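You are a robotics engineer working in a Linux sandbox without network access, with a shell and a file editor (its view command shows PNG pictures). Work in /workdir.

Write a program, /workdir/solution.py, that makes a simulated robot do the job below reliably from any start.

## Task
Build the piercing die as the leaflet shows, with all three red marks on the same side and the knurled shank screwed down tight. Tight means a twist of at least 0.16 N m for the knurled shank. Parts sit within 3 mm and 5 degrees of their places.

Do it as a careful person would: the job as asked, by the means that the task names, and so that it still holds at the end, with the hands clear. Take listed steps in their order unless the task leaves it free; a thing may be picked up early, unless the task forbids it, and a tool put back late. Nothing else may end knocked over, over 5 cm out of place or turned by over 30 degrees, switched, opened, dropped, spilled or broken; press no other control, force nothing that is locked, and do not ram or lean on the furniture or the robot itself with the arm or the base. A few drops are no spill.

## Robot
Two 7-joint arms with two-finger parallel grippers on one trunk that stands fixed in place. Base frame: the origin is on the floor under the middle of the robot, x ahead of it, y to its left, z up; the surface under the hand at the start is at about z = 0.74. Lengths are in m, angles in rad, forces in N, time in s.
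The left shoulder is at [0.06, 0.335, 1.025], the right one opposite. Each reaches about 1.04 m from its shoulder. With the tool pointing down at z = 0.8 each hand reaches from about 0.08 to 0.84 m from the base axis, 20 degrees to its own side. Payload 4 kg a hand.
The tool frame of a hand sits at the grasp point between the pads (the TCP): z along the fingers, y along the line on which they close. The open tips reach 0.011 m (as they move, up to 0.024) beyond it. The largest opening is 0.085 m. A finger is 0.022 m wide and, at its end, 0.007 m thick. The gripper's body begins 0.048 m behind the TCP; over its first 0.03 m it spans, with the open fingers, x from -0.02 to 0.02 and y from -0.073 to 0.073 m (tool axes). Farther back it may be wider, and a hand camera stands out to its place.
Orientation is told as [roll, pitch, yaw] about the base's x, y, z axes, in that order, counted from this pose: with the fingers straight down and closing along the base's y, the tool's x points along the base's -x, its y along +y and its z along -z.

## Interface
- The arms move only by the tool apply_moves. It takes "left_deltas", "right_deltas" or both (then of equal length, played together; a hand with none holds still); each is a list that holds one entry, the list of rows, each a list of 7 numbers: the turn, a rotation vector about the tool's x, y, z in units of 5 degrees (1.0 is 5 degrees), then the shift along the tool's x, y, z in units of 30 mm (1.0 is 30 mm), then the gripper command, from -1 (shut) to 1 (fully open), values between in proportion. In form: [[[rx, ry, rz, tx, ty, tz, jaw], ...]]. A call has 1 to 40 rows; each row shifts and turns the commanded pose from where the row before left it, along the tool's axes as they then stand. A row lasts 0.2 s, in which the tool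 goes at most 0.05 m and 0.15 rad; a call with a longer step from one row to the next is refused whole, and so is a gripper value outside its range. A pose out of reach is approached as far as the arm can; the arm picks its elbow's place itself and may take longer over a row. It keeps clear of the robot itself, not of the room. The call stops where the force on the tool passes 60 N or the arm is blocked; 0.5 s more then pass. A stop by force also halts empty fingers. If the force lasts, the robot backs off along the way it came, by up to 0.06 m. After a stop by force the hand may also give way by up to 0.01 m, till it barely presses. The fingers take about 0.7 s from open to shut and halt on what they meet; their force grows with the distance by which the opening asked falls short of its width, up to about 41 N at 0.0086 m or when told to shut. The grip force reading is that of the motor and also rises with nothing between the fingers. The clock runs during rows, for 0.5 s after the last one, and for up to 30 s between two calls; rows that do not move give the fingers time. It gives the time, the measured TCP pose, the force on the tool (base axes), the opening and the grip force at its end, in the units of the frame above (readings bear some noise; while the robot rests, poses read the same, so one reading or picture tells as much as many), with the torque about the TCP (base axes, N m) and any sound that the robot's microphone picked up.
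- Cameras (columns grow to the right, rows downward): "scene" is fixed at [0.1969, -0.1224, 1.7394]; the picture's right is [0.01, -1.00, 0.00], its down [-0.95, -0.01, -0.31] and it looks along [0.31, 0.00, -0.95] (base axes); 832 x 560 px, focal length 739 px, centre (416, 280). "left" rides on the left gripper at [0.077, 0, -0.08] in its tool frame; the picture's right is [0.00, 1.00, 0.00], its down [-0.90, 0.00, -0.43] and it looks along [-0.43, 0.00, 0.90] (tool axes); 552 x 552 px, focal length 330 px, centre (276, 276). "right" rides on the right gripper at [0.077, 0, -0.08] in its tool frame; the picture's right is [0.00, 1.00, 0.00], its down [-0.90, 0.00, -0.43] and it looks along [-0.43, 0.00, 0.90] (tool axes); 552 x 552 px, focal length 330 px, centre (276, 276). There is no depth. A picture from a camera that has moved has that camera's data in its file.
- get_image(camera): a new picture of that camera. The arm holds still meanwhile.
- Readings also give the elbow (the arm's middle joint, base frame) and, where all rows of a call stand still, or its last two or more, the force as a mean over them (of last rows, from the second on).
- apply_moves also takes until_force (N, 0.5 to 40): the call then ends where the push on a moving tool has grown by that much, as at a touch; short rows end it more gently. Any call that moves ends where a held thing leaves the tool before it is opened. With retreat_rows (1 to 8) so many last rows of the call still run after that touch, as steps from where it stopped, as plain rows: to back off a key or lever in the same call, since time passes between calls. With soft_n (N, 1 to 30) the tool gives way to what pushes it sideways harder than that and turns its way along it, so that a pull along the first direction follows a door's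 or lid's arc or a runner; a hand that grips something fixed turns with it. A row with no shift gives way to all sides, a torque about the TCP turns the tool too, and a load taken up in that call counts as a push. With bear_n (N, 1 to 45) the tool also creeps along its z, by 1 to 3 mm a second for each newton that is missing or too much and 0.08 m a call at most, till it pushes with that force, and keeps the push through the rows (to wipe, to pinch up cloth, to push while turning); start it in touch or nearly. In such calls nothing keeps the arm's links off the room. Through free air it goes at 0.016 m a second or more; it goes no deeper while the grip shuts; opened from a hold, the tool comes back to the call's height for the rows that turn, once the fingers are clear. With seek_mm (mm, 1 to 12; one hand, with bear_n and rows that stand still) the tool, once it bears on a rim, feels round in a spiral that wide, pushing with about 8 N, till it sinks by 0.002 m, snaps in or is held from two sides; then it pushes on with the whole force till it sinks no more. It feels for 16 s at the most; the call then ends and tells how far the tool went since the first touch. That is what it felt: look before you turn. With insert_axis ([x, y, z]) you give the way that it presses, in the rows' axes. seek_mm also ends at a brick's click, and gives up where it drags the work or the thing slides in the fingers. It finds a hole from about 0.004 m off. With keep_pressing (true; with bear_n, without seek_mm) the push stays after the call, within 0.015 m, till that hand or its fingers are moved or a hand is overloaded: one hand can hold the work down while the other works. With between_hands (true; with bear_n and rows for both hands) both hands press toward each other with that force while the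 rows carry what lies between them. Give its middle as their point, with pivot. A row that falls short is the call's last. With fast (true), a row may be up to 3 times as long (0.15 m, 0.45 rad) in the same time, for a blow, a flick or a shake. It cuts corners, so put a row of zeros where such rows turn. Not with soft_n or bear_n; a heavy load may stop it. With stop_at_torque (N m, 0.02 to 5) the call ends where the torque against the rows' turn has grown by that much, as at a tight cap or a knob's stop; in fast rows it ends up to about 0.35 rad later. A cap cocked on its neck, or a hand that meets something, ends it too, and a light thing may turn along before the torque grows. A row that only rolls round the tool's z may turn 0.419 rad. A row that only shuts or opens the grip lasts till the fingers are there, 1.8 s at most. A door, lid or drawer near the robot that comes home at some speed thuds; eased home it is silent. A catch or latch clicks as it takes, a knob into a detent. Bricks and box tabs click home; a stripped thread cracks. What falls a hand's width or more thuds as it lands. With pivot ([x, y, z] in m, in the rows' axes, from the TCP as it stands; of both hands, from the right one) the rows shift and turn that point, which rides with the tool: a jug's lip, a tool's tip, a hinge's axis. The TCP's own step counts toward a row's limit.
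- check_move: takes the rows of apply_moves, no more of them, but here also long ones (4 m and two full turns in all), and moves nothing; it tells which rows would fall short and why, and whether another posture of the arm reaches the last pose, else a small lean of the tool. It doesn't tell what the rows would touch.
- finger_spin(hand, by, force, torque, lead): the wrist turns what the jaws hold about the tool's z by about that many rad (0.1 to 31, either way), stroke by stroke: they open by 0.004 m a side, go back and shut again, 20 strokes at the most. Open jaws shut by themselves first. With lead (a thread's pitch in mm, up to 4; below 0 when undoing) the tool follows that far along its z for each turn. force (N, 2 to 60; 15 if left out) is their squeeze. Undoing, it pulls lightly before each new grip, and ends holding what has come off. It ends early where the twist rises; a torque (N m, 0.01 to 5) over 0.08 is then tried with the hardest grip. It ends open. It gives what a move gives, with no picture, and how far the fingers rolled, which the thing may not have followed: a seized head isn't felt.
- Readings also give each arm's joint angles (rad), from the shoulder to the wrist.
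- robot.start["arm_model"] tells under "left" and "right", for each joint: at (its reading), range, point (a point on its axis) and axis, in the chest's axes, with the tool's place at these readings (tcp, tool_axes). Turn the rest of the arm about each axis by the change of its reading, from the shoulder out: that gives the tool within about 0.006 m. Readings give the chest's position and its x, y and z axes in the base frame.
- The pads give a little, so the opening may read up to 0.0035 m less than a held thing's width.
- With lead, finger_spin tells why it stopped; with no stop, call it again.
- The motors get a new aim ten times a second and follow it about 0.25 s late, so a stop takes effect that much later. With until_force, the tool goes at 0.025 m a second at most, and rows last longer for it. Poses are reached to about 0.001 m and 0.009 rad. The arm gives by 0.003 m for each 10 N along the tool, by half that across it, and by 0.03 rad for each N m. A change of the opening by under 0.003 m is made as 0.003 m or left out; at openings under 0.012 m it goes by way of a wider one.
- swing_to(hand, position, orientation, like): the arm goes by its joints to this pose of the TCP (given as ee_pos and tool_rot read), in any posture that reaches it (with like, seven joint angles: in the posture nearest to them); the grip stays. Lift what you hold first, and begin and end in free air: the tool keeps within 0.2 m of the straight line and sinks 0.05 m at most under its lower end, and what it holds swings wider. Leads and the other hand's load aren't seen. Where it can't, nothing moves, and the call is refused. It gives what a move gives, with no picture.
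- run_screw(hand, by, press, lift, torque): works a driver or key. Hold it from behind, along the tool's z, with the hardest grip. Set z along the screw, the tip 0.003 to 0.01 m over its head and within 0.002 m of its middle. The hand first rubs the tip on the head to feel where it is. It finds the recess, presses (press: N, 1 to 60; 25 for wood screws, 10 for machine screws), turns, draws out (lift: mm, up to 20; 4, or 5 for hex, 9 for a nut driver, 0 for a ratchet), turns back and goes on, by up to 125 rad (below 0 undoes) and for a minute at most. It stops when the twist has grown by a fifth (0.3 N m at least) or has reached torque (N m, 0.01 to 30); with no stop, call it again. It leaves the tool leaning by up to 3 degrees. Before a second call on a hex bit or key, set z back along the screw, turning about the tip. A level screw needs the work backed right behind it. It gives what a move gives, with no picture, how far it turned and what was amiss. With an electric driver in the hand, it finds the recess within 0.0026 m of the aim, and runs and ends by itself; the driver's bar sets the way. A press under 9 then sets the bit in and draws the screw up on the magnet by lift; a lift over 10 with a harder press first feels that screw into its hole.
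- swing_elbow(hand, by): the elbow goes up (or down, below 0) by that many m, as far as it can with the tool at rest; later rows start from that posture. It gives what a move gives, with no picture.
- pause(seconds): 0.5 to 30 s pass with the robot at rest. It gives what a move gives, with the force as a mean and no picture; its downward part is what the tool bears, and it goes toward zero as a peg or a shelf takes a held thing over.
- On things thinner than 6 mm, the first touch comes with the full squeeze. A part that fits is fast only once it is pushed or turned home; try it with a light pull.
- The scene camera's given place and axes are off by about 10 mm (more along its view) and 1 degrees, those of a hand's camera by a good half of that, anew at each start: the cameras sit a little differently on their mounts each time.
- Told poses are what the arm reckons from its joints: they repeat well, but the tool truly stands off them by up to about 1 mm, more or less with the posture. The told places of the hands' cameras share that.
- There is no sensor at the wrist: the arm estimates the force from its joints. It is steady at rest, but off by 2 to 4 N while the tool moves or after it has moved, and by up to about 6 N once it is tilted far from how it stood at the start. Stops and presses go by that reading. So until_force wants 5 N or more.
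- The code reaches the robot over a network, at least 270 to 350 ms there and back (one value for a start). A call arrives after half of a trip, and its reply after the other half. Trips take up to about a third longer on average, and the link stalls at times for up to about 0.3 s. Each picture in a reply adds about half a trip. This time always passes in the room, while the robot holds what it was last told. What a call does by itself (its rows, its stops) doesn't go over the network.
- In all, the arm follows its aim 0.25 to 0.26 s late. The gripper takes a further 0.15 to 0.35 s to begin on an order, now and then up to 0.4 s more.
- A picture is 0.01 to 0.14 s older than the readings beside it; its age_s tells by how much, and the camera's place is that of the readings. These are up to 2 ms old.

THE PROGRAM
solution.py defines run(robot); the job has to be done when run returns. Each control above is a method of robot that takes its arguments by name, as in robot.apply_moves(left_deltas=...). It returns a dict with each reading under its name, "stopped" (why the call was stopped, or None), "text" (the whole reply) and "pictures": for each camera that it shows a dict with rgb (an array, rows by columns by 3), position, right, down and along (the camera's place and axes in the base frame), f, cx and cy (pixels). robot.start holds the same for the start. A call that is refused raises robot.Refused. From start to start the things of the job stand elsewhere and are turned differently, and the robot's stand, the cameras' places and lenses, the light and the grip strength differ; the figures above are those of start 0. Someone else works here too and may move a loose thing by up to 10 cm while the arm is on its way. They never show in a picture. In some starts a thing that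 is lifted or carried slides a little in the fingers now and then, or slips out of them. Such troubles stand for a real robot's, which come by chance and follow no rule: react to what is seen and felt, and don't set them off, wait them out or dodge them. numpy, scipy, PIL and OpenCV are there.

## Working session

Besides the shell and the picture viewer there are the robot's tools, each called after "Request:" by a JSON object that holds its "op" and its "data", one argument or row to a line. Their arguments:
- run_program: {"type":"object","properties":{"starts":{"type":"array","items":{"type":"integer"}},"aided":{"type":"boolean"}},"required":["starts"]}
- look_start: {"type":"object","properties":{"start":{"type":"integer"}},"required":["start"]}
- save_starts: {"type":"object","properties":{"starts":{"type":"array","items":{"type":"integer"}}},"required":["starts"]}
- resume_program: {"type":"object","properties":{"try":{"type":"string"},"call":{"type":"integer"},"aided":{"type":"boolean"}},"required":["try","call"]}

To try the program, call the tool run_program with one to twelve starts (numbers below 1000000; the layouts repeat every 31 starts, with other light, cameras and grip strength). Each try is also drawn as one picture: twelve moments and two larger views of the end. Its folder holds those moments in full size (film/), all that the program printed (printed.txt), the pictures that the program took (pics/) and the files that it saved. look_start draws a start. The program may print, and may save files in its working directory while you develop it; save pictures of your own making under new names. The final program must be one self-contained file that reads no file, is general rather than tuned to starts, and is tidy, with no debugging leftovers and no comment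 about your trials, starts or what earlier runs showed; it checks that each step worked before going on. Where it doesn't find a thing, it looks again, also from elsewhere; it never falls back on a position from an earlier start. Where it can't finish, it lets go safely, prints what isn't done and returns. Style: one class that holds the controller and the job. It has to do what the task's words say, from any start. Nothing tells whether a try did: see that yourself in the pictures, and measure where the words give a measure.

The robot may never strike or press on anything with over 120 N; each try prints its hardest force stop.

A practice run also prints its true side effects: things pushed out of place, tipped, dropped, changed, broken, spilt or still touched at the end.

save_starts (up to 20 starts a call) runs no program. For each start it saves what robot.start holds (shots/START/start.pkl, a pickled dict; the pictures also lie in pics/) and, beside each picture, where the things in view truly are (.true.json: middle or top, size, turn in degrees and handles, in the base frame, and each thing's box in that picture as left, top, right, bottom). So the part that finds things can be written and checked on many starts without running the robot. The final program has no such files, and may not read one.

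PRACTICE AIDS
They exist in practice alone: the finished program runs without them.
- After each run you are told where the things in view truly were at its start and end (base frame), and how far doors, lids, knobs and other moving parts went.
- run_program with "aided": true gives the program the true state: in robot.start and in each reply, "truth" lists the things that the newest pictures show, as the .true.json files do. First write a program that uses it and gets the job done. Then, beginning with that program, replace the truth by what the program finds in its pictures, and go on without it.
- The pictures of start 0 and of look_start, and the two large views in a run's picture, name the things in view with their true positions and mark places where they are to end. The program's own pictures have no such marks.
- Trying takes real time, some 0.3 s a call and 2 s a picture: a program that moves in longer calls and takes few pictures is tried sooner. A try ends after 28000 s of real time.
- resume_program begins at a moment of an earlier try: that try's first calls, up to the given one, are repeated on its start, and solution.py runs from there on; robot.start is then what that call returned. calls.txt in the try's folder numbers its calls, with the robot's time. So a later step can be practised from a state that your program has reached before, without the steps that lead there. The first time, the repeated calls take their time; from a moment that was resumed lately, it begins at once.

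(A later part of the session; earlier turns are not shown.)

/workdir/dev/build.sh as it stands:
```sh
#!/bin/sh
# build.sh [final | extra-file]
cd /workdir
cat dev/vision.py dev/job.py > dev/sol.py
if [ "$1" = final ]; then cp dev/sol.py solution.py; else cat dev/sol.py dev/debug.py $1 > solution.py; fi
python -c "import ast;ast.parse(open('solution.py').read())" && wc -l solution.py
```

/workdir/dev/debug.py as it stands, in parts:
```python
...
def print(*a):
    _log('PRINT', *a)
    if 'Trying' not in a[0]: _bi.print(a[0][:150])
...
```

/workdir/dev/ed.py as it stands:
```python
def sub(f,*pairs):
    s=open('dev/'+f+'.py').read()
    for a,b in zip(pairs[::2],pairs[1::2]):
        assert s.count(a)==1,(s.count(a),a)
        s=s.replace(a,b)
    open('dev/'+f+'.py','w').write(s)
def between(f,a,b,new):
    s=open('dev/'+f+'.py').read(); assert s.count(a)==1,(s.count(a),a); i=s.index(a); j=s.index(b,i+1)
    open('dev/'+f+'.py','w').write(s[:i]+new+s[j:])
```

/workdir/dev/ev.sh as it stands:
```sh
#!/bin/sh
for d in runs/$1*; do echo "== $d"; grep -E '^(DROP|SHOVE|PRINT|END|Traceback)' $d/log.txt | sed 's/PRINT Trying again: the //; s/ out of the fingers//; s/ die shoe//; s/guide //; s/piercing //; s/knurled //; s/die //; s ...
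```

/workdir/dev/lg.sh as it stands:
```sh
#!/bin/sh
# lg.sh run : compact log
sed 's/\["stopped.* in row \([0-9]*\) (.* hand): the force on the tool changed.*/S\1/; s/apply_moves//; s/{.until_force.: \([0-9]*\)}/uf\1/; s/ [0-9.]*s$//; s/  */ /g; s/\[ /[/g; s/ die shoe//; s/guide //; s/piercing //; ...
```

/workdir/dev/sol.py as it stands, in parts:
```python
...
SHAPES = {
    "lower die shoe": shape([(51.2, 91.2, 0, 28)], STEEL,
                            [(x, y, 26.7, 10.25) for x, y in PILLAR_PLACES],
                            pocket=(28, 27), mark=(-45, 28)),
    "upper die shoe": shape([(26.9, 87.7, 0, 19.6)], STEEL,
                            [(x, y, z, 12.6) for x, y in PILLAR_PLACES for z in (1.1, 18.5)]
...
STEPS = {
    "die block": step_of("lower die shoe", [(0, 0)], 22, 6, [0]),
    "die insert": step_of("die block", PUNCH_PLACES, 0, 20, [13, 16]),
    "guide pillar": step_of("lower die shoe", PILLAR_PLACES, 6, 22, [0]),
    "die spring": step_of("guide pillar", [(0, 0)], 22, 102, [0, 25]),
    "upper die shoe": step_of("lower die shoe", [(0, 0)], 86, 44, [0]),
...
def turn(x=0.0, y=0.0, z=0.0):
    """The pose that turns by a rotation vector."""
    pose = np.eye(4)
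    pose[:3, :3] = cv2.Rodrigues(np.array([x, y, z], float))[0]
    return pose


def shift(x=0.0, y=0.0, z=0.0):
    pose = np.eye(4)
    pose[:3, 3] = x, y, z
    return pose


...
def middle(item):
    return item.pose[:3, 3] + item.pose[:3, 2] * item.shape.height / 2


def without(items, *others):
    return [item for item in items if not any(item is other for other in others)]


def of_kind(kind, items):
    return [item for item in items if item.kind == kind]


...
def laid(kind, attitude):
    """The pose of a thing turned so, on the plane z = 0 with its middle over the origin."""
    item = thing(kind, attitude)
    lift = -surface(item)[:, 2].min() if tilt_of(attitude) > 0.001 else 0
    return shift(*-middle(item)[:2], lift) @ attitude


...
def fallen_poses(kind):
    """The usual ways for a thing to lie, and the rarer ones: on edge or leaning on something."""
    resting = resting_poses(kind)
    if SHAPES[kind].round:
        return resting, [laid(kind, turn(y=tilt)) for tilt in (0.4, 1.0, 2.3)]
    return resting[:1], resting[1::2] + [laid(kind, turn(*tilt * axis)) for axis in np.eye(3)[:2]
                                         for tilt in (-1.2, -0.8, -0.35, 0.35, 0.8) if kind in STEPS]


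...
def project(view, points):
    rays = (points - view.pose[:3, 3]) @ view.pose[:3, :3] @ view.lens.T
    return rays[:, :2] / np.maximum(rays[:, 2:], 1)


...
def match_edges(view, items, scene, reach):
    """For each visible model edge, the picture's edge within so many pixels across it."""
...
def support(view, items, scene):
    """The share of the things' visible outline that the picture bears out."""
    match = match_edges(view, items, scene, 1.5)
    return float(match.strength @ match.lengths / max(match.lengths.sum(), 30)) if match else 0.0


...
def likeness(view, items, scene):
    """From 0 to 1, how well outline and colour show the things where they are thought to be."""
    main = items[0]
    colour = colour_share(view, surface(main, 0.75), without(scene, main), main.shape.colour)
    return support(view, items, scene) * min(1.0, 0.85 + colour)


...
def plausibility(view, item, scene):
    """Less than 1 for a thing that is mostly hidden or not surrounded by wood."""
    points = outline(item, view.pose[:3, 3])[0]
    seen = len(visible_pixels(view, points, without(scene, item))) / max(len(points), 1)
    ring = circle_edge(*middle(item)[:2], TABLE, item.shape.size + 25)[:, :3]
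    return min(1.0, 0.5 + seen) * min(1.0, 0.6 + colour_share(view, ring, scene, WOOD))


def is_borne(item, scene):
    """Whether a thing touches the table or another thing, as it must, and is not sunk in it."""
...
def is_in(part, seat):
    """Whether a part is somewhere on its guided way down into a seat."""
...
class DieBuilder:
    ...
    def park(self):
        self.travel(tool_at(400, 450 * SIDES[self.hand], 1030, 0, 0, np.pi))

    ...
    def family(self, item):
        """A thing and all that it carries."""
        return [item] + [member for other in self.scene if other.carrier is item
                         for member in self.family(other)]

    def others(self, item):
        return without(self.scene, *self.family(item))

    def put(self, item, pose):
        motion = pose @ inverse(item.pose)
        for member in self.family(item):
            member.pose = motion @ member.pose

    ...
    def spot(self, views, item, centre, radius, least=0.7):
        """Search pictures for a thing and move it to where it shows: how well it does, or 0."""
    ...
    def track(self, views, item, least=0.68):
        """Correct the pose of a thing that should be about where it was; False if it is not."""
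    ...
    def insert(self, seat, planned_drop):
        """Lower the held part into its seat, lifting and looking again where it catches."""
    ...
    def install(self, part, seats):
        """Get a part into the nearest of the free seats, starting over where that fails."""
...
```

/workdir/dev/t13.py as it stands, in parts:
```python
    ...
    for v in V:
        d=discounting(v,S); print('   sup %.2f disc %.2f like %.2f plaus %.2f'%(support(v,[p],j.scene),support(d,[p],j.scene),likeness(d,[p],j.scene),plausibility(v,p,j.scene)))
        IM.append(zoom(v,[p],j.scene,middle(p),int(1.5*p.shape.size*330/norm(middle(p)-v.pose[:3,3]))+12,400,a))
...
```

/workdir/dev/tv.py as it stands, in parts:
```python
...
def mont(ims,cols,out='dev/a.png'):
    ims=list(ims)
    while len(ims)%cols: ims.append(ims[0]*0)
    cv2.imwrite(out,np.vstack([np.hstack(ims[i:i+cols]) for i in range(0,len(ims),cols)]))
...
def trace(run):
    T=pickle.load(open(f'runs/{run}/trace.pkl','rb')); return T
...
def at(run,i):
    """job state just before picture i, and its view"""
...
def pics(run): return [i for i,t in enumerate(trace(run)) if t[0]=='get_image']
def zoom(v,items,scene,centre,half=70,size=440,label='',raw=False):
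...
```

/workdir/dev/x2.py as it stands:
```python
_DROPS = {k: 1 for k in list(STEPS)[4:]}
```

```bash
cd /workdir && cat > dev/mkres.py <<'E'
# mkres.py 017_33 trace_index last_kind_index -> dev/xr.py ; prints the call to resume from
from tv import *
import base64,zlib
run=sys.argv[1].replace('_','_start'); T=trace(run); i=int(sys.argv[2]); st=dict(T[i][3]); st.pop('reading')
n=sum(isinstance(t[2],dict) for t in T[1:i+1]); print('call',n,'t',T[i][2]['t'],[l for l in open(f'runs/{run}/calls.txt') if l.startswith(f'{n} ')])
open('dev/xr.py','w').write('''import base64 as _b6, zlib as _zl
def _main(j):
    vars(j).update(_pk.loads(_zl.decompress(_b6.b64decode(%r))))
    for item in j.scene: item.shape = SHAPES[item.kind]
    for kind, step in list(STEPS.items())[:%d]:
        seats = [Record(carrier=c, at=shift(x, y, step.foot), hidden=kind == "upper die shoe", **vars(step)) for c in of_kind(step.on, j.built) for x, y in step.places]
        seats = [s for s in seats if not any(is_in(p, s) for p in of_kind(kind, j.built))]
        for part in without(of_kind(kind, j.scene), *j.built): seats = without(seats, j.install(part, seats))
    j.park()
'''%(base64.b64encode(zlib.compress(pickle.dumps(st))),int(sys.argv[3])))
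E
grep -A6 -m1 'DROP block' runs/017_start33/log.txt | cut -c1-80
```

```text
(no output)
```

```bash
cd /workdir && grep -A5 -m1 'DROP die block' runs/017_start33/log.txt | cut -c1-80; i=$(grep -A5 -m1 'DROP die block' runs/017_start33/log.txt | grep -m1 pic | awk '{print $5}'); python dev/mkres.py 017_33 $i 1 && sh dev/build.sh dev/xr.py
```

```text
DROP die block 7 12
PRINT Trying again: the die block slipped out of the fingers.
   pic 57 right trace 57
   pic 59 right trace 59
  track die block False [579.5 -99.1 771.9] t0.0 y0.0 ERR [93.5 98.9  4.9] t90 y
  track die block False [ 455.6 -304.9  773.9] t0.0 y15.2 ERR [ -30.4 -106.9    Traceback (most recent call last):
  File "/workdir/dev/mkres.py", line 5, in <module>
    n=sum(isinstance(t[2],dict) for t in T[1:i+1]); print('call',n,'t',T[i][2]['t'],[l for l in open(f'runs/{run}/calls.txt') if l.startswith(f'{n} ')])
                                                                       ~~~~~~~^^^^^
KeyError: 't'
```

```bash
cd /workdir && sed -i "s/,'t',T\[i\]\[2\]\['t'\]//" dev/mkres.py && python dev/mkres.py 017_33 57 1 && sh dev/build.sh dev/xr.py; sed -n 54,60p runs/017_start33/calls.txt
```

```text
call 57 ['57 202.4 s get_image\n']
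1822 solution.py
54 198.0 s apply_moves
55 199.1 s apply_moves
56 202.1 s apply_moves
57 202.4 s get_image
58 206.1 s apply_moves
59 206.4 s get_image
60 218.8 s apply_moves
```

Request:
{"op": "resume_program", "data": {
  "try": "017_start33",
  "call": 56,
  "aided": true
}}

```text
start 33: the program ran to its end; ended at 463 s after 71 calls; force stops 0; side effects: none; picture: runs/022_start33/film.png
truly, at the start (base frame, m): guide pillar middle [0.742, 0.189, 0.806], turned -123.0 degrees; die spring middle [0.67, 0.078, 0.789], turned -123.0 degrees; guide bush middle [0.685, 0.226, 0.774], turned -123.0 degrees; guide pillar middle [0.709, 0.139, 0.806], turned -123.0 degrees; die spring middle [0.613, 0.115, 0.789], turned -123.0 degrees; guide bush middle [0.648, 0.169, 0.774], turned -123.0 degrees; die block middle [0.456, -0.304, 0.774], turned -75.0 degrees; die insert middle [0.516, -0.273, 0.774], turned -75.0 degrees; piercing punch middle [0.562, -0.26, 0.77], turned -75.0 degrees; die insert middle [0.528, -0.319, 0.774], turned -75.0 degrees; piercing punch middle [0.574, -0.307, 0.77], turned -75.0 degrees; die insert middle [0.541, -0.366, 0.774], turned -75.0 degrees; piercing punch middle [0.587, -0.353, 0.77], turned -75.0 degrees; upper die shoe middle [0.721, -0.1, 0.77], turned -93.0 degrees; knurled shank middle [0.765, -0.392, 0.769], turned -11.0 degrees; punch board middle [0.518, -0.345, 0.752], turned -75.0 degrees
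truly, at the end (base frame, m): guide pillar middle [0.742, 0.189, 0.806], turned -123.0 degrees; die spring middle [0.67, 0.078, 0.789], turned -123.0 degrees; guide bush middle [0.685, 0.226, 0.774], turned -123.0 degrees; guide pillar middle [0.709, 0.139, 0.806], turned -123.0 degrees; die spring middle [0.613, 0.115, 0.789], turned -123.0 degrees; guide bush middle [0.648, 0.169, 0.774], turned -123.0 degrees; die block middle [0.58, -0.1, 0.772], turned -90.0 degrees; die insert middle [0.516, -0.273, 0.774], turned -75.0 degrees; piercing punch middle [0.562, -0.26, 0.77], turned -75.0 degrees; die insert middle [0.528, -0.319, 0.774], turned -75.0 degrees; piercing punch middle [0.574, -0.307, 0.77], turned -75.0 degrees; die insert middle [0.541, -0.366, 0.774], turned -75.0 degrees; piercing punch middle [0.587, -0.353, 0.77], turned -75.0 degrees; upper die shoe middle [0.721, -0.1, 0.77], turned -93.0 degrees; knurled shank middle [0.765, -0.392, 0.769], turned -11.0 degrees; punch board middle [0.518, -0.345, 0.752], turned -75.0 degrees
```

```bash
cd /workdir && W=150 sh dev/lg.sh 022_start33 | grep -E 'spot block|plan.*block|standing|PRINT|Error|END' | head -24
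```

```text
4   spot block 0.5940016483910633 [485.5 -198.9 767. ] t89.7 y0.8 ERR [-0.5 -0.9 -0. ] t90 y1.0 q [0.59]
9   spot block 0.0 [617.3 -103.1 774.7] t85.3 y89.9 ERR [131.3 94.9 7.7] t90 y1.0 q [0.43]
14   spot block 0.0 [538.8 -112.2 775.1] t87.7 y-90.1 ERR [52.8 85.8 8.1] t90 y1.0 q [0.31]
19   spot block 0.0 [621.5 -75.3 773.1] t94.7 y2.0 ERR [135.5 122.7 6.1] t90 y1.0 q [0.39]
24   spot block 0.0 [717.6 -93. 757.9] t0.0 y-2.7 ERR [231.6 105. -9.1] t90 y1.0 q [0.36]
28   spot block 0.0 [716.2 -121.4 757.9] t0.0 y-2.7 ERR [230.2 76.6 -9.1] t90 y1.0 q [0.36]
32   spot block 0.0 [714.5 -156.2 757.9] t0.0 y87.3 ERR [228.5 41.8 -9.1] t90 y1.0 q [0.51]
35   plan block None q []
36   plan == block t383 right cost 0.18 grip 0.10 w54/74 | lean 0 roll -0.3 str 450 bend 0.6 | lean 0 roll -0.3 str 450 bend 0.6 q []
38   plan == block t383 left cost 5.29 grip 0.30 w54/64 | lean 60 roll 1.3 str 565 bend 1.0 | lean 30 roll 0.6 str 655 bend 1.5 q []
47   spot block 0.9696064443292689 [419.3 -59.6 749.9] t0.0 y0.3 ERR [-0.7 1.4 -0.1] t0 y0.0 q [0.97]
49   plan == block t429 right cost 0.38 grip 0.00 w54/74 | lean 0 roll -0.6 str 456 bend 0.6 | lean 0 roll -0.4 str 575 bend 0.9 q []
59   standing_proud block 0.6 off [0.2 -0.3 0.6] [0. -0. -0.] ERR [-0.1 -0.9 0.5] t0 y0.0 q [0.96]
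60  END t 462.7 cpu 105
```

```bash
cd /workdir && sed -n 30,60p dev/tv.py; cat > dev/t22.py <<'E'
from tv import *
run='022_start33'; P=pics(run); j,v0=at(run,P[0]); j,v1=at(run,P[1]); b=of_kind('die block',j.scene)[0]; b.carrier=None
print(j.spot([v0,v1],b,(486,-198),40,0.3)); ims=[]
for v in (v0,v1):
    m=match_edges(v,[b],j.scene,1.5); print(support(v,[b],j.scene),likeness(v,[b],j.scene),plausibility(v,b,j.scene),is_borne(b,j.others(b)))
    im=cv2.resize(v.rgb[...,::-1].copy(),None,fx=3,fy=3,interpolation=cv2.INTER_CUBIC); U=(project(v,m.points)+.5)*3
    for u,s in zip(U,m.strength): cv2.circle(im,(int(u[0]),int(u[1])),1,(0,int(255*s),int(255*(1-s))),-1)
    c=np.int32(np.clip(U.mean(0),200,552*3-200)); ims.append(im[c[1]-200:c[1]+200,c[0]-200:c[0]+200])
mont(ims,2)
E
python dev/t22.py
```

```text
    def check_move(s,**k): return {'text':'ok'}
def at(run,i):
    """job state just before picture i, and its view"""
    T=trace(run); name,kw,r,st=T[i]; cam=kw['camera']
    f=sorted((f for f in glob.glob(f'runs/{run}/pics/*.png') if '/000_' not in f),key=lambda f:int(os.path.basename(f).split('_')[0]))[pics(run).index(i)]
    p=dict(r['pictures'][cam]); p['rgb']=cv2.imread(f)[...,::-1].copy()
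    j=DieBuilder(Fake(T[0][2])); vars(j).update(copy.deepcopy(st))
    for it in j.scene: it.shape=SHAPES[it.kind]; vars(it).setdefault('doubted',False); vars(it).setdefault('likely',[]); vars(it).setdefault('home',it.pose); vars(it).setdefault('last_held',None)
    j.robot.get_image=lambda camera:{'pictures':{camera:p}}
    v=j.look('scene' if cam=='scene' else None); v.rgb=p['rgb']; v.truth=r.get('truth')
    return j,v
def pics(run): return [i for i,t in enumerate(trace(run)) if t[0]=='get_image']
def zoom(v,items,scene,centre,half=70,size=440,label='',raw=False):
    c=np.clip(project(v,np.array([centre]))[0],0,830).astype(int); sc=size/(2*half+1)
    im=cv2.getRectSubPix(v.rgb[...,::-1].copy(),(2*half+1,)*2,tuple(map(float,c))); im=(255*(im/255.)**.75).astype(np.uint8)
    im=cv2.resize(im,(size,size),interpolation=cv2.INTER_CUBIC)
    for it in ([] if raw else items):
        m=match_edges(v,[it],scene,1.25)
        if m:
            for u,s in zip((project(v,m.points)-c+half+.5)*sc,m.strength): cv2.circle(im,(int(u[0]),int(u[1])),1,(0,255,0) if s>.5 else (0,0,255),-1)
    cv2.putText(im,label,(4,14),0,.45,(0,255,255),1); return im
0.5923328758003269
0.8716806920155392 0.8716806920155392 1.0 True
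0.883209217498362 0.883209217498362 1.0 True
```

View /workdir/dev/a.png

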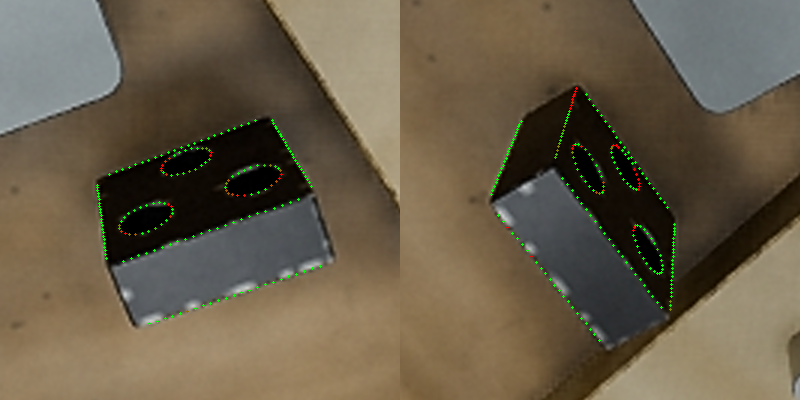

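```bash
cd /workdir && cat > dev/e.py <<'E'
from ed import *
sub('vision',
'''    return resting[:1], resting[1::2] + [laid(kind, turn(*tilt * axis)) for axis in np.eye(3)[:2]
                                         for tilt in (-1.2, -0.8, -0.35, 0.35, 0.8) if kind in STEPS]
''','''    leaning = [laid(kind, turn(*tilt * axis)) for axis in np.eye(3)[:2]
               for tilt in (-1.2, -0.8, -0.35, 0.35, 0.8, 1.2) if kind in STEPS]
    return resting[:1], resting[2:] + leaning
''')
E
python dev/e.py && sh dev/build.sh dev/x2.py
```

```text
1815 solution.py
```

Request:
{"op": "run_program", "data": {
  "starts": [45,46,49,50,51,55],
  "aided": true
}}

```text
start 45: the program ran to its end; ended at 1871 s after 571 calls; force stops 0; side effects: none; picture: runs/023_start45/film.png
truly, at the start (base frame, m): guide pillar middle [0.625, 0.241, 0.806], turned -126.0 degrees; die spring middle [0.548, 0.134, 0.789], turned -126.0 degrees; guide bush middle [0.57, 0.281, 0.774], turned -126.0 degrees; guide pillar middle [0.59, 0.192, 0.806], turned -126.0 degrees; die spring middle [0.493, 0.174, 0.789], turned -126.0 degrees; guide bush middle [0.53, 0.226, 0.774], turned -126.0 degrees; die block middle [0.604, -0.235, 0.774], turned -99.0 degrees; die insert middle [0.672, -0.231, 0.774], turned -99.0 degrees; piercing punch middle [0.719, -0.239, 0.77], turned -99.0 degrees; die insert middle [0.664, -0.279, 0.774], turned -99.0 degrees; piercing punch middle [0.711, -0.287, 0.77], turned -99.0 degrees; die insert middle [0.656, -0.326, 0.774], turned -99.0 degrees; piercing punch middle [0.703, -0.334, 0.77], turned -99.0 degrees; upper die shoe middle [0.748, -0.048, 0.77], turned -88.0 degrees; knurled shank middle [0.497, -0.443, 0.762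], turned -95.0 degrees; pillar board middle [0.556, 0.204, 0.75], turned -126.0 degrees
truly, at the end (base frame, m): guide pillar middle [0.608, -0.117, 0.808], turned -166.0 degrees; die spring middle [0.61, 0.014, 0.797], turned -136.0 degrees; guide bush middle [0.608, -0.117, 0.842], turned 75.0 degrees; guide pillar middle [0.609, 0.015, 0.808], turned -136.0 degrees; die spring middle [0.608, -0.117, 0.797], turned -165.0 degrees; guide bush middle [0.609, 0.015, 0.842], turned -152.0 degrees; die block middle [0.609, -0.052, 0.772], turned -91.0 degrees; die insert middle [0.617, -0.066, 0.772], turned -75.0 degrees; piercing punch middle [0.592, -0.052, 0.83], turned -90.0 degrees; die insert middle [0.592, -0.051, 0.772], turned -106.0 degrees; piercing punch middle [0.709, -0.128, 0.745], turned -11.0 degrees; die insert middle [0.617, -0.037, 0.772], turned -47.0 degrees; upper die shoe middle [0.609, -0.052, 0.836], turned -91.0 degrees; knurled shank middle [0.497, -0.443, 0.762], turned -95.0 degrees; punch board middle [0.645, -0.298, 0.752], turned -99.0 degrees; pillar board middle [0.556, 0.204, 0.75], turned -126.0 degrees
Giving up: the lower die shoe is nowhere to be seen. Not fitted: knurled shank, piercing punch, piercing punch.

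start 46: the program ran to its end; ended at 1851 s after 590 calls; force stops 0; side effects: none; picture: runs/023_start46/film.png
truly, at the start (base frame, m): guide pillar middle [0.519, 0.324, 0.806], turned -69.0 degrees; die spring middle [0.565, 0.201, 0.789], turned -69.0 degrees; guide bush middle [0.455, 0.3, 0.774], turned -69.0 degrees; guide pillar middle [0.54, 0.268, 0.806], turned -69.0 degrees; die spring middle [0.502, 0.177, 0.789], turned -69.0 degrees; guide bush middle [0.479, 0.237, 0.774], turned -69.0 degrees; die block middle [0.506, -0.17, 0.774], turned -96.0 degrees; die insert middle [0.573, -0.162, 0.774], turned -96.0 degrees; piercing punch middle [0.621, -0.166, 0.77], turned -96.0 degrees; die insert middle [0.568, -0.21, 0.774], turned -96.0 degrees; piercing punch middle [0.616, -0.214, 0.77], turned -96.0 degrees; die insert middle [0.564, -0.257, 0.774], turned -96.0 degrees; piercing punch middle [0.611, -0.262, 0.77], turned -96.0 degrees; upper die shoe middle [0.745, -0.068, 0.77], turned -98.0 degrees; knurled shank middle [0.74, -0.242, 0.769], turned 80.0 degrees; pillar board middle [0.512, 0.247, 0.75], turned -69.0 degrees
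truly, at the end (base frame, m): guide pillar middle [0.613, -0.034, 0.808], turned -103.0 degrees; die spring middle [0.607, 0.097, 0.797], turned -92.0 degrees; guide bush middle [0.612, -0.034, 0.842], turned 91.0 degrees; guide pillar middle [0.607, 0.097, 0.808], turned -87.0 degrees; die spring middle [0.612, -0.034, 0.797], turned -88.0 degrees; guide bush middle [0.607, 0.098, 0.842], turned 63.0 degrees; die block middle [0.61, 0.031, 0.772], turned -88.0 degrees; upper die shoe middle [0.61, 0.032, 0.836], turned -88.0 degrees; knurled shank middle [0.61, 0.032, 0.867], turned 60.0 degrees; pillar board middle [0.511, 0.247, 0.75], turned -69.0 degrees; punch board middle [0.55, -0.23, 0.752], turned -96.0 degrees
The die is built and the shank is tight.

start 49: the program ran to its end; ended at 1642 s after 579 calls; force stops 0; side effects: none; picture: runs/023_start49/film.png
truly, at the start (base frame, m): guide pillar middle [0.451, 0.311, 0.806], turned -80.0 degrees; die spring middle [0.475, 0.181, 0.789], turned -80.0 degrees; guide bush middle [0.384, 0.299, 0.774], turned -80.0 degrees; guide pillar middle [0.462, 0.252, 0.806], turned -80.0 degrees; die spring middle [0.408, 0.169, 0.789], turned -80.0 degrees; guide bush middle [0.396, 0.232, 0.774], turned -80.0 degrees; die block middle [0.538, -0.22, 0.774], turned -88.0 degrees; die insert middle [0.603, -0.202, 0.774], turned -88.0 degrees; piercing punch middle [0.651, -0.2, 0.77], turned -88.0 degrees; die insert middle [0.605, -0.25, 0.774], turned -88.0 degrees; piercing punch middle [0.653, -0.248, 0.77], turned -88.0 degrees; die insert middle [0.607, -0.298, 0.774], turned -88.0 degrees; piercing punch middle [0.655, -0.296, 0.77], turned -88.0 degrees; upper die shoe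 middle [0.69, 0.057, 0.77], turned -71.0 degrees; knurled shank middle [0.346, -0.253, 0.769], turned -63.0 degrees; punch board middle [0.59, -0.273, 0.752], turned -88.0 degrees
truly, at the end (base frame, m): pillar board middle [0.43, 0.236, 0.75], turned -80.0 degrees; punch board middle [0.59, -0.273, 0.752], turned -88.0 degrees
Giving up: the shoe rest is nowhere to be seen. Not fitted: nothing.

start 50: the program ran to its end; ended at 1143 s after 419 calls; force stops 0; side effects: none; picture: runs/023_start50/film.png
truly, at the start (base frame, m): guide pillar middle [0.575, 0.451, 0.806], turned -77.0 degrees; die spring middle [0.604, 0.322, 0.789], turned -77.0 degrees; guide bush middle [0.508, 0.435, 0.774], turned -77.0 degrees; guide pillar middle [0.588, 0.392, 0.806], turned -77.0 degrees; die spring middle [0.538, 0.307, 0.789], turned -77.0 degrees; guide bush middle [0.524, 0.369, 0.774], turned -77.0 degrees; die block middle [0.587, -0.081, 0.774], turned -104.0 degrees; die insert middle [0.655, -0.082, 0.774], turned -104.0 degrees; piercing punch middle [0.701, -0.094, 0.77], turned -104.0 degrees; die insert middle [0.643, -0.129, 0.774], turned -104.0 degrees; piercing punch middle [0.689, -0.141, 0.77], turned -104.0 degrees; die insert middle [0.631, -0.175, 0.774], turned -104.0 degrees; piercing punch middle [0.678, -0.187, 0.77], turned -104.0 degrees; upper die shoe middle [0.649, 0.124, 0.77], turned -83.0 degrees; knurled shank middle [0.453, -0.053, 0.769], turned 99.0 degrees; punch board middle [0.622, -0.146, 0.752], turned -104.0 degrees
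truly, at the end (base frame, m): guide pillar middle [0.509, 0.034, 0.808], turned -120.0 degrees; die spring middle [0.508, 0.166, 0.797], turned -90.0 degrees; guide bush middle [0.509, 0.034, 0.842], turned -112.0 degrees; guide pillar middle [0.508, 0.166, 0.808], turned -102.0 degrees; die spring middle [0.508, 0.034, 0.797], turned -105.0 degrees; guide bush middle [0.507, 0.166, 0.842], turned -56.0 degrees; die block middle [0.508, 0.1, 0.772], turned -90.0 degrees; die insert middle [0.517, 0.086, 0.772], turned -74.0 degrees; die insert middle [0.492, 0.1, 0.772], turned -120.0 degrees; piercing punch middle [0.517, 0.086, 0.83], turned -149.0 degrees; die insert middle [0.517, 0.115, 0.772], turned -60.0 degrees; piercing punch middle [0.517, 0.115, 0.83], turned -38.0 degrees; upper die shoe middle [0.508, 0.1, 0.836], turned -89.0 degrees; knurled shank middle [0.508, 0.1, 0.867], turned 124.0 degrees; pillar board middle [0.557, 0.375, 0.75], turned -77.0 degrees
The die is built and the shank is tight.

start 51: the program ran to its end; ended at 1654 s after 503 calls; force stops 0; side effects: die bush0 on the floor; picture: runs/023_start51/film.png
truly, at the start (base frame, m): guide pillar middle [0.538, 0.271, 0.806], turned -126.0 degrees; die spring middle [0.461, 0.164, 0.789], turned -126.0 degrees; guide bush middle [0.483, 0.311, 0.774], turned -126.0 degrees; guide pillar middle [0.503, 0.223, 0.806], turned -126.0 degrees; die spring middle [0.406, 0.204, 0.789], turned -126.0 degrees; guide bush middle [0.443, 0.256, 0.774], turned -126.0 degrees; die block middle [0.573, -0.186, 0.774], turned -83.0 degrees; die insert middle [0.636, -0.163, 0.774], turned -83.0 degrees; piercing punch middle [0.684, -0.157, 0.77], turned -83.0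 degrees; die insert middle [0.642, -0.211, 0.774], turned -83.0 degrees; piercing punch middle [0.69, -0.205, 0.77], turned -83.0 degrees; die insert middle [0.648, -0.259, 0.774], turned -83.0 degrees; piercing punch middle [0.696, -0.253, 0.77], turned -83.0 degrees; upper die shoe middle [0.694, 0.06, 0.77], turned -85.0 degrees; knurled shank middle [0.476, -0.045, 0.769], turned -85.0 degrees; punch board middle [0.629, -0.235, 0.752], turned -83.0 degrees
truly, at the end (base frame, m): guide pillar middle [0.58, -0.066, 0.808], turned -164.0 degrees; guide pillar middle [0.58, 0.066, 0.808], turned -134.0 degrees; die spring middle [0.58, -0.067, 0.797], turned -150.0 degrees; guide bush middle [0.58, 0.066, 0.842], turned -149.0 degrees; die block middle [0.58, 0.0, 0.772], turned -90.0 degrees; piercing punch middle [0.684, -0.157, 0.77], turned -83.0 degrees; piercing punch middle [0.69, -0.205, 0.77], turned -83.0 degrees; piercing punch middle [0.696, -0.253, 0.77], turned -83.0 degrees; upper die shoe middle [0.58, 0.0, 0.836], turned -90.0 degrees; knurled shank middle [0.476, -0.045, 0.769], turned -85.0 degrees; pillar board middle [0.469, 0.234, 0.75], turned -126.0 degrees; punch board middle [0.629, -0.235, 0.752], turned -83.0 degrees
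Giving up: the guide bush is nowhere to be seen. Not fitted: knurled shank, guide bush, piercing punch, piercing punch, piercing punch.

start 55: the program ran to its end; ended at 1154 s after 432 calls; force stops 0; side effects: none; picture: runs/023_start55/film.png
truly, at the start (base frame, m): guide pillar middle [0.547, 0.229, 0.806], turned -91.0 degrees; die spring middle [0.544, 0.097, 0.789], turned -91.0 degrees; guide bush middle [0.479, 0.231, 0.774], turned -91.0 degrees; guide pillar middle [0.545, 0.169, 0.806], turned -91.0 degrees; die spring middle [0.476, 0.099, 0.789], turned -91.0 degrees; guide bush middle [0.477, 0.163, 0.774], turned -91.0 degrees; die block middle [0.382, -0.292, 0.774], turned -55.0 degrees; die insert middle [0.427, -0.241, 0.774], turned -55.0 degrees; piercing punch middle [0.466, -0.214, 0.77], turned -55.0 degrees; die insert middle [0.455, -0.281, 0.774], turned -55.0 degrees; piercing punch middle [0.494, -0.253, 0.77], turned -55.0 degrees; die insert middle [0.483, -0.32, 0.774], turned -55.0 degrees; piercing punch middle [0.522, -0.292, 0.77], turned -55.0 degrees; upper die shoe middle [0.662, -0.02, 0.77], turned -111.0 degrees; knurled shank middle [0.657, -0.253, 0.769], turned 99.0 degrees; punch board middle [0.454, -0.308, 0.752], turned -55.0 degrees
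truly, at the end (base frame, m): guide pillar middle [0.529, -0.116, 0.808], turned -120.0 degrees; die spring middle [0.53, 0.016, 0.797], turned -89.0 degrees; guide bush middle [0.529, -0.117, 0.842], turned 149.0 degrees; guide pillar middle [0.531, 0.016, 0.808], turned -106.0 degrees; die spring middle [0.53, -0.117, 0.797], turned -105.0 degrees; guide bush middle [0.531, 0.015, 0.842], turned -95.0 degrees; die block middle [0.53, -0.05, 0.772], turned -90.0 degrees; die insert middle [0.513, -0.05, 0.772], turned -60.0 degrees; upper die shoe middle [0.53, -0.051, 0.836], turned -92.0 degrees; knurled shank middle [0.53, -0.051, 0.867], turned 107.0 degrees; punch board middle [0.429, -0.327, 0.752], turned -54.0 degrees; pillar board middle [0.511, 0.16, 0.75], turned -91.0 degrees
The die is built and the shank is tight.
```

```bash
cd /workdir && W=1300 sh dev/ev.sh 023
```

```text
== runs/023_start45
DROP upper 13 14|DROP bush 11 15|DROP bush 7 23|DROP punch 11 19|DROP punch 12 22|SHOVE punch [ 675.2 -137. 773.1] t85.8 y93.5 [30. 17. 0.]|SHOVE lower [633.3 -49.8 754. ] t0.0 y-0.1 [-32. -0. 0.]|PRINT Giving up: the lower is nowhere to be seen. Not fitted: shank, p|END t 1871.0 cpu 553|

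== runs/023_start46
DROP upper 2 19|DROP bush 12 14|DROP bush 6 20|DROP punch 4 18|SHOVE lower [ 6.301e+02 -1.000e-01 7.540e+02] t0.0 y-0.0 [-0. 32. 0.]|SHOVE lower [631.2 18.1 754. ] t0.0 y0.6 [-0. 26. 0.]|SHOVE punch [ 611.2 -100.6 745.1] t85.8 y7.0 [-126. 73. 0.]|DROP punch 19 21|SHOVE lower [633.2 29.6 754. ] t0.0 y1.2 [-32. -0. 0.]|DROP punch 17 24|DROP shank 9 26|PRINT The is built and the shank is tight.|END t 1851.3 cpu 452|

== runs/023_start49
DROP upper 4 15|SHOVE lower [ 5.298e+02 -3.000e-01 7.540e+02] t0.0 y0.3 [-32. -0. 0.]|DROP bush 1 12|DROP bush 18 19|bush slipped.|DROP punch 9 12|DROP punch 2 14|DROP punch 15 16|DROP shank 4 17|PRINT Giving up: the shoe rest is nowhere to be seen. Not fitted: noth|END t 1642.2 cpu 310|

== runs/023_start50
DROP upper 4 9|SHOVE lower [530.5 99.3 754. ] t0.0 y0.1 [-32. -0. 0.]|DROP bush 11 12|DROP bush 16 19|DROP punch 15 23|DROP punch 10 24|DROP punch 9 20|DROP shank 1 12|PRINT The is built and the shank is tight.|END t 1142.9 cpu 168|

== runs/023_start51
DROP upper 3 15|DROP bush 6 13|DROP bush 20 22|6 bush is not where it was.|PRINT Giving up: the bush is nowhere to be seen. Not fitted: shank, gu|END t 1654.0 cpu 467|

== runs/023_start55
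DROP upper 1 12|DROP bush 4 11|DROP bush 20 21|is not where it was.|DROP punch 4 12|SHOVE punch board [ 454.9 -307.4 751.8] t0.0 y35.5 [-26. -19. 0.]|DROP punch 2 12|DROP punch 8 15|DROP shank 11 13|PRINT The is built and the shank is tight.|END t 1154.2 cpu 186|

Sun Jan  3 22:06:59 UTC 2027
```

```bash
cd /workdir && W=150 sh dev/lg.sh 023_start45 | awk '/SHOVE lower/{f=1} f&&n++<14'; echo; W=150 sh dev/lg.sh 023_start46 | grep -A3 'SHOVE lower'; echo;  W=150 sh dev/lg.sh 023_start49 | grep 'rest' | head; echo; W=150 sh dev/lg.sh 023_start55 | grep -B4 -A4 'is not where'
```

```text
499  SHOVE lower [633.3 -49.8 754. ] t0.0 y-0.1 [-32. -0. 0.]
502 @493  track lower False [601.3 -49.8 754. ] t0.0 y-0.1 ERR [-6.7 1.2 0. ] t0 y-1.0 q [0.02, 0.21]
503   spot lower 0.0 [601.3 -49.8 754. ] t0.0 y-0.1 ERR [-6.7 1.2 0. ] t0 y-1.0 q [0.43]
536 @570 PRINT Giving up: the lower is nowhere to be seen. Not fitted: shank, punch, piercing punch.
537  END t 1871.0 cpu 553

313  SHOVE lower [6.301e+02 -1.000e-01 7.540e+02] t0.0 y-0.0 [-0. 32. 0.]
316 @310  track lower False [630.1 31.9 754. ] t0.0 y-0.0 ERR [-1.9 14.9 -0. ] t0 y1.0 q [0.71, 0.72]
317   spot lower 0.6376381719367695 [631.5 19.6 754. ] t0.0 y0.0 ERR [-0.5 2.6 0. ] t0 y1.0 q [0.64]
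321 @316  track lower True [631.2 18.1 754. ] t0.0 y0.6 ERR [-0.8 1.1 -0. ] t0 y1.0 q [0.98]
--
342  SHOVE lower [631.2 18.1 754. ] t0.0 y0.6 [-0. 26. 0.]
345 @335  track lower False [631.2 43.7 754. ] t0.0 y0.6 ERR [-1.8 13.7 -0. ] t0 y1.0 q [0.72, 0.72]
346   spot lower 0.6481369233476327 [633.1 31.8 754. ] t0.0 y0.6 ERR [0.1 1.8 -0. ] t0 y1.0 q [0.65]
350 @341  track lower True [632.8 30.4 754. ] t0.0 y1.3 ERR [-0.2 0.4 -0. ] t0 y1.0 q [0.98]
--
436  SHOVE lower [633.2 29.6 754. ] t0.0 y1.2 [-32. -0. 0.]
439 @416  track lower False [601.2 29.6 754. ] t0.0 y1.2 ERR [-8.8 -1.4 0. ] t0 y2.0 q [0.0, 0.13]
440   spot lower 0.6314355188498392 [610. 31.6 754. ] t0.0 y2.2 ERR [0. 0.6 -0. ] t0 y2.0 q [0.63]
445 @424  track lower True [609.6 31.3 754. ] t0.0 y2.5 ERR [-0.4 0.3 0. ] t0 y2.0 q [0.92]

180   spot shoe rest 0.98433601441105 [694.1 56.4 744.1] t0.0 y16.5 ERR [0.1 0.4 -5.9] t0 y16.0 q [0.98]
202   spot shoe rest 0.9423989189005372 [694.3 55.9 744.1] t0.0 y-163.9 ERR [0.3 -0.1 -5.9] t0 y16.0 q [0.94]
412   spot shoe rest 0.9597098741138745 [694.1 56.3 744.1] t0.0 y16.3 ERR [0.1 0.3 -5.9] t0 y16.0 q [0.96]
521 @575 PRINT Giving up: the shoe rest is nowhere to be seen. Not fitted: nothing.

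234 @244  measure_held None foot moved [-0. -0. -0.] turned [-0. -0. 0.] ERR [-0.3 1.3 -1.3] t1 y250.0 q [0.92]
235   track lower False [529.9 -50.2 754. ] t0.0 y0.2 ERR [-0.1 -0.2 0. ] t0 y0.0 q [0.0, 0.0]
236   track pillar False [530.5 -116.2 807.5] t0.0 y0.2 ERR [0.5 -0.2 -0.5] t0 y-30.0 q [0.0, 0.0]
237   spot lower 0.0 [529.9 -50.2 754. ] t0.0 y0.2 ERR [-0.1 -0.2 0. ] t0 y0.0 q [0.5]
238  PRINT Trying again: the is not where it was.
239   #246 t615 uf6 left [0.378, -0.0121, 0.7782] F [2.1, 1.2, 4.5] w 0.0353 
242 @253  track lower True [529.8 -49.9 754. ] t0.0 y0.3 ERR [-0.2 0.1 0. ] t0 y0.0 q [0.91]
243   spot shoe rest 0.9361908174211804 [662.1 -19. 744.1] t0.0 y-20.7 q [0.94]
246 @257  track bush False [530.5 -116.2 842. ] t0.0 y0.2 ERR [0.5 -132.2 -0. ] t0 y-5.0 q [0.0, 0.0]
```

```bash
cd /workdir && cat > dev/t22.py <<'E'
from tv import *
ims=[]
for run,i in (('023_start45',493),('023_start46',416)):
    P=pics(run); k=P.index(i); j,v0=at(run,P[k-1]); j,v1=at(run,i); b=j.base
    t=[t for t in v1.truth if t['name']==b.kind][0]; j.put(b,shift(t['centre'][0]*1e3,t['centre'][1]*1e3,740)@turn(z=np.radians(t['yaw']+90)))
    print(j.track([v0,v1],b,.3),middle(b))
    for v in (v0,v1):
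        F=j.family(b); print('all %.2f'%likeness(v,F,j.scene),'plaus %.2f'%plausibility(v,b,j.scene),[(f.kind.split()[-1],round(support(v,[f],j.scene),2)) for f in F])
        ims.append(zoom(v,F,j.scene,middle(b),half=220,size=420))
mont(ims,4)
E
python dev/t22.py
```

```text
True [608.70504737 -52.37695638 754.        ]
all 0.49 plaus 0.77 [('shoe', 0.93), ('shoe', 0.06), ('punch', 0.07), ('pillar', 0.91), ('spring', 0.33), ('bush', 0.6), ('pillar', 0.81), ('spring', 0.29), ('bush', 0.97), ('block', 0.11), ('insert', 0.0), ('insert', 0.0), ('insert', 0.0)]
all 0.44 plaus 0.72 [('shoe', 0.74), ('shoe', 0.02), ('punch', 0.03), ('pillar', 0.95), ('spring', 0.0), ('bush', 0.71), ('pillar', 1.0), ('spring', 0.0), ('bush', 0.87), ('block', 0.0), ('insert', 0.0), ('insert', 0.0), ('insert', 0.0)]
True [609.73950697  31.38195089 754.        ]
all 0.76 plaus 0.71 [('shoe', 1.0), ('shoe', 0.78), ('punch', 0.73), ('pillar', 0.48), ('spring', 0.0), ('bush', 0.53), ('pillar', 0.67), ('spring', 0.0), ('bush', 0.73), ('block', 0.0), ('insert', 0.0), ('insert', 0.0), ('insert', 0.0)]
all 0.76 plaus 0.78 [('shoe', 0.93), ('shoe', 0.77), ('punch', 0.52), ('pillar', 0.68), ('spring', 0.0), ('bush', 0.71), ('pillar', 0.56), ('spring', 0.56), ('bush', 0.96), ('block', 0.34), ('insert', 0.0), ('insert', 0.0), ('insert', 0.0)]
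```

View /workdir/dev/a.png

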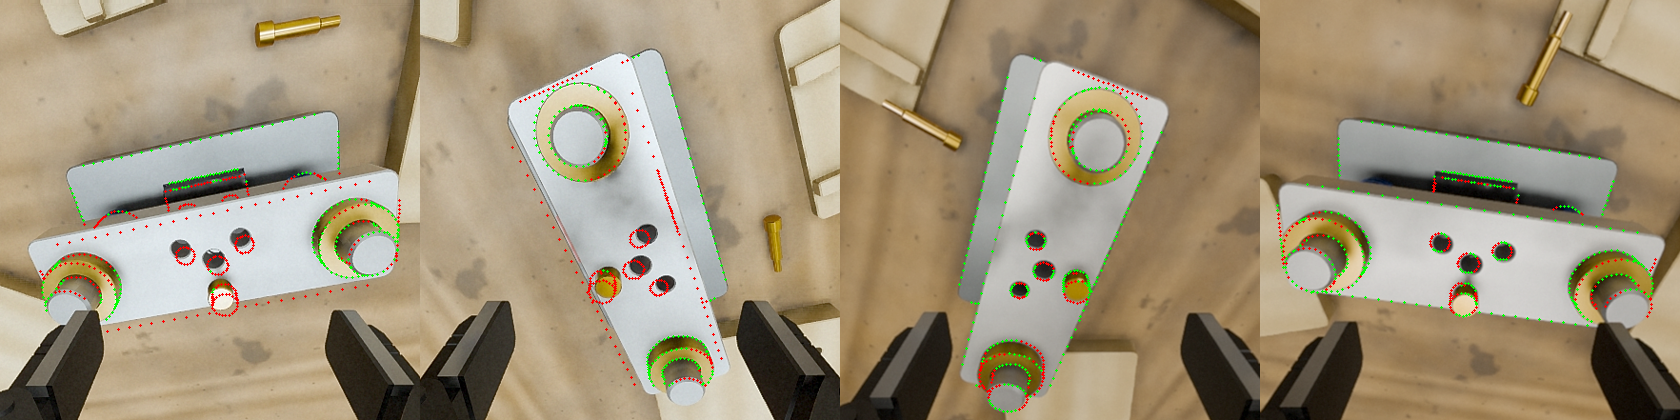

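```bash
cd /workdir && tail -22 runs/023_start49/log.txt | cut -c1-210; python - <<'E'
import sys; sys.path.insert(0,'dev')
from tv import *
T=trace('023_start49')
S=[i for i,t in enumerate(T) if t[0]=='finger_spin'][-1]
for i in list(range(S,S+14))+list(range(len(T)-5,len(T))):
    n,kw,r,_=T[i]
    if n!='get_image' and 't' in r: print(i,n,[(k[0],len(v[0])) for k,v in kw.items() if 'delta' in k],r['right_ee_pos'],r['right_tool_rot'],r['right_joint angles'],(r['stopped'] or '')[:50])
E
```

```text
   pic 518 right trace 518
   pic 520 right trace 520
   pic 523 left trace 523
   pic 525 left trace 525
   pic 528 right trace 528
   pic 531 left trace 531
   pic 534 right trace 534
   pic 536 right trace 536
   pic 539 left trace 539
   pic 542 right trace 542
   pic 549 left trace 549
   pic 552 right trace 552
   pic 555 left trace 555
   pic 561 right trace 561
   pic 563 right trace 563
   pic 565 right trace 565
   pic 568 left trace 568
   pic 571 right trace 571
   pic 573 right trace 573
   pic 575 right trace 575
PRINT Giving up: the shoe rest is nowhere to be seen. Not fitted: nothing.
END t 1642.2 cpu 310
484 finger_spin [] [0.5088, -0.0023, 0.9005] [0.004, -0.004, 0.157] [1.087, 0.829, 0.902, 1.342, 2.489, -1.271, -0.003] the twist at the wrist rose to the torque asked fo
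485 apply_moves [('r', 3)] [0.5083, -0.0021, 0.9312] [0.004, -0.006, 0.157] [1.087, 0.794, 0.918, 1.297, 2.517, -1.337, -0.028] 
486 apply_moves [('r', 2)] [0.5085, -0.0026, 0.9305] [0.003, -0.003, 0.187] [1.084, 0.794, 0.911, 1.297, 2.522, -1.333, 0.0] 
487 apply_moves [('r', 28)] [0.5083, -0.0025, 0.9295] [0.002, 0.002, 3.142] [1.234, 1.1, 1.555, 1.299, 2.033, -1.679, -3.054] 
489 apply_moves [('r', 1)] [0.5086, -0.0021, 0.9401] [0.0, 0.003, -3.14] [1.232, 1.084, 1.56, 1.281, 2.044, -1.693, -3.063] 
490 apply_moves [('r', 12)] [0.5441, 0.0081, 0.9392] [-0.024, 0.037, 3.117] [1.136, 1.309, 1.92, 1.182, 1.667, -1.951, -3.06] 
491 apply_moves [('r', 14)] [0.5464, 0.0085, 0.9377] [-0.024, 0.037, 3.117] [1.131, 1.314, 1.922, 1.175, 1.658, -1.951, -3.063] 
492 apply_moves [('r', 14)] [0.5476, 0.0093, 0.9362] [-0.023, 0.045, 3.117] [1.134, 1.318, 1.922, 1.178, 1.656, -1.943, -3.063] 
493 apply_moves [('r', 13)] [0.6964, 0.0381, 0.929] [0.08, 0.269, -2.3] [0.902, 1.269, 1.682, 0.817, 1.588, -1.607, -2.379] 
495 apply_moves [('r', 18)] [0.6796, 0.0422, 0.8845] [-0.094, 0.21, -3.018] [0.937, 1.325, 1.663, 0.873, 1.592, -1.597, -3.06] 
496 apply_moves [('r', 4)] [0.6793, 0.0427, 0.8841] [-0.096, 0.209, -3.025] [0.941, 1.311, 1.627, 0.876, 1.627, -1.576, -3.067] 
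497 apply_moves [('r', 4)] [0.6795, 0.0422, 0.8836] [-0.094, 0.209, -3.025] [0.941, 1.311, 1.627, 0.876, 1.627, -1.576, -3.067] 
576 apply_moves [('r', 32)] [0.8286, -0.3918, 0.946] [-0.199, 0.415, 2.587] [0.347, 1.204, 1.538, 0.922, 1.665, -1.361, -3.056] 
577 apply_moves [('r', 8)] [0.8283, -0.3918, 0.9458] [-0.208, 0.412, 2.574] [0.349, 1.22, 1.574, 0.925, 1.627, -1.382, -3.061] 
578 apply_moves [('r', 8)] [0.8277, -0.3907, 0.9465] [-0.208, 0.413, 2.574] [0.354, 1.239, 1.625, 0.93, 1.583, -1.408, -3.061] 
579 apply_moves [('r', 19)] [0.4003, -0.4498, 1.0299] [0.002, 0.0, -3.14] [0.644, 0.866, 1.976, 1.775, 2.353, -1.731, -1.789] 
```

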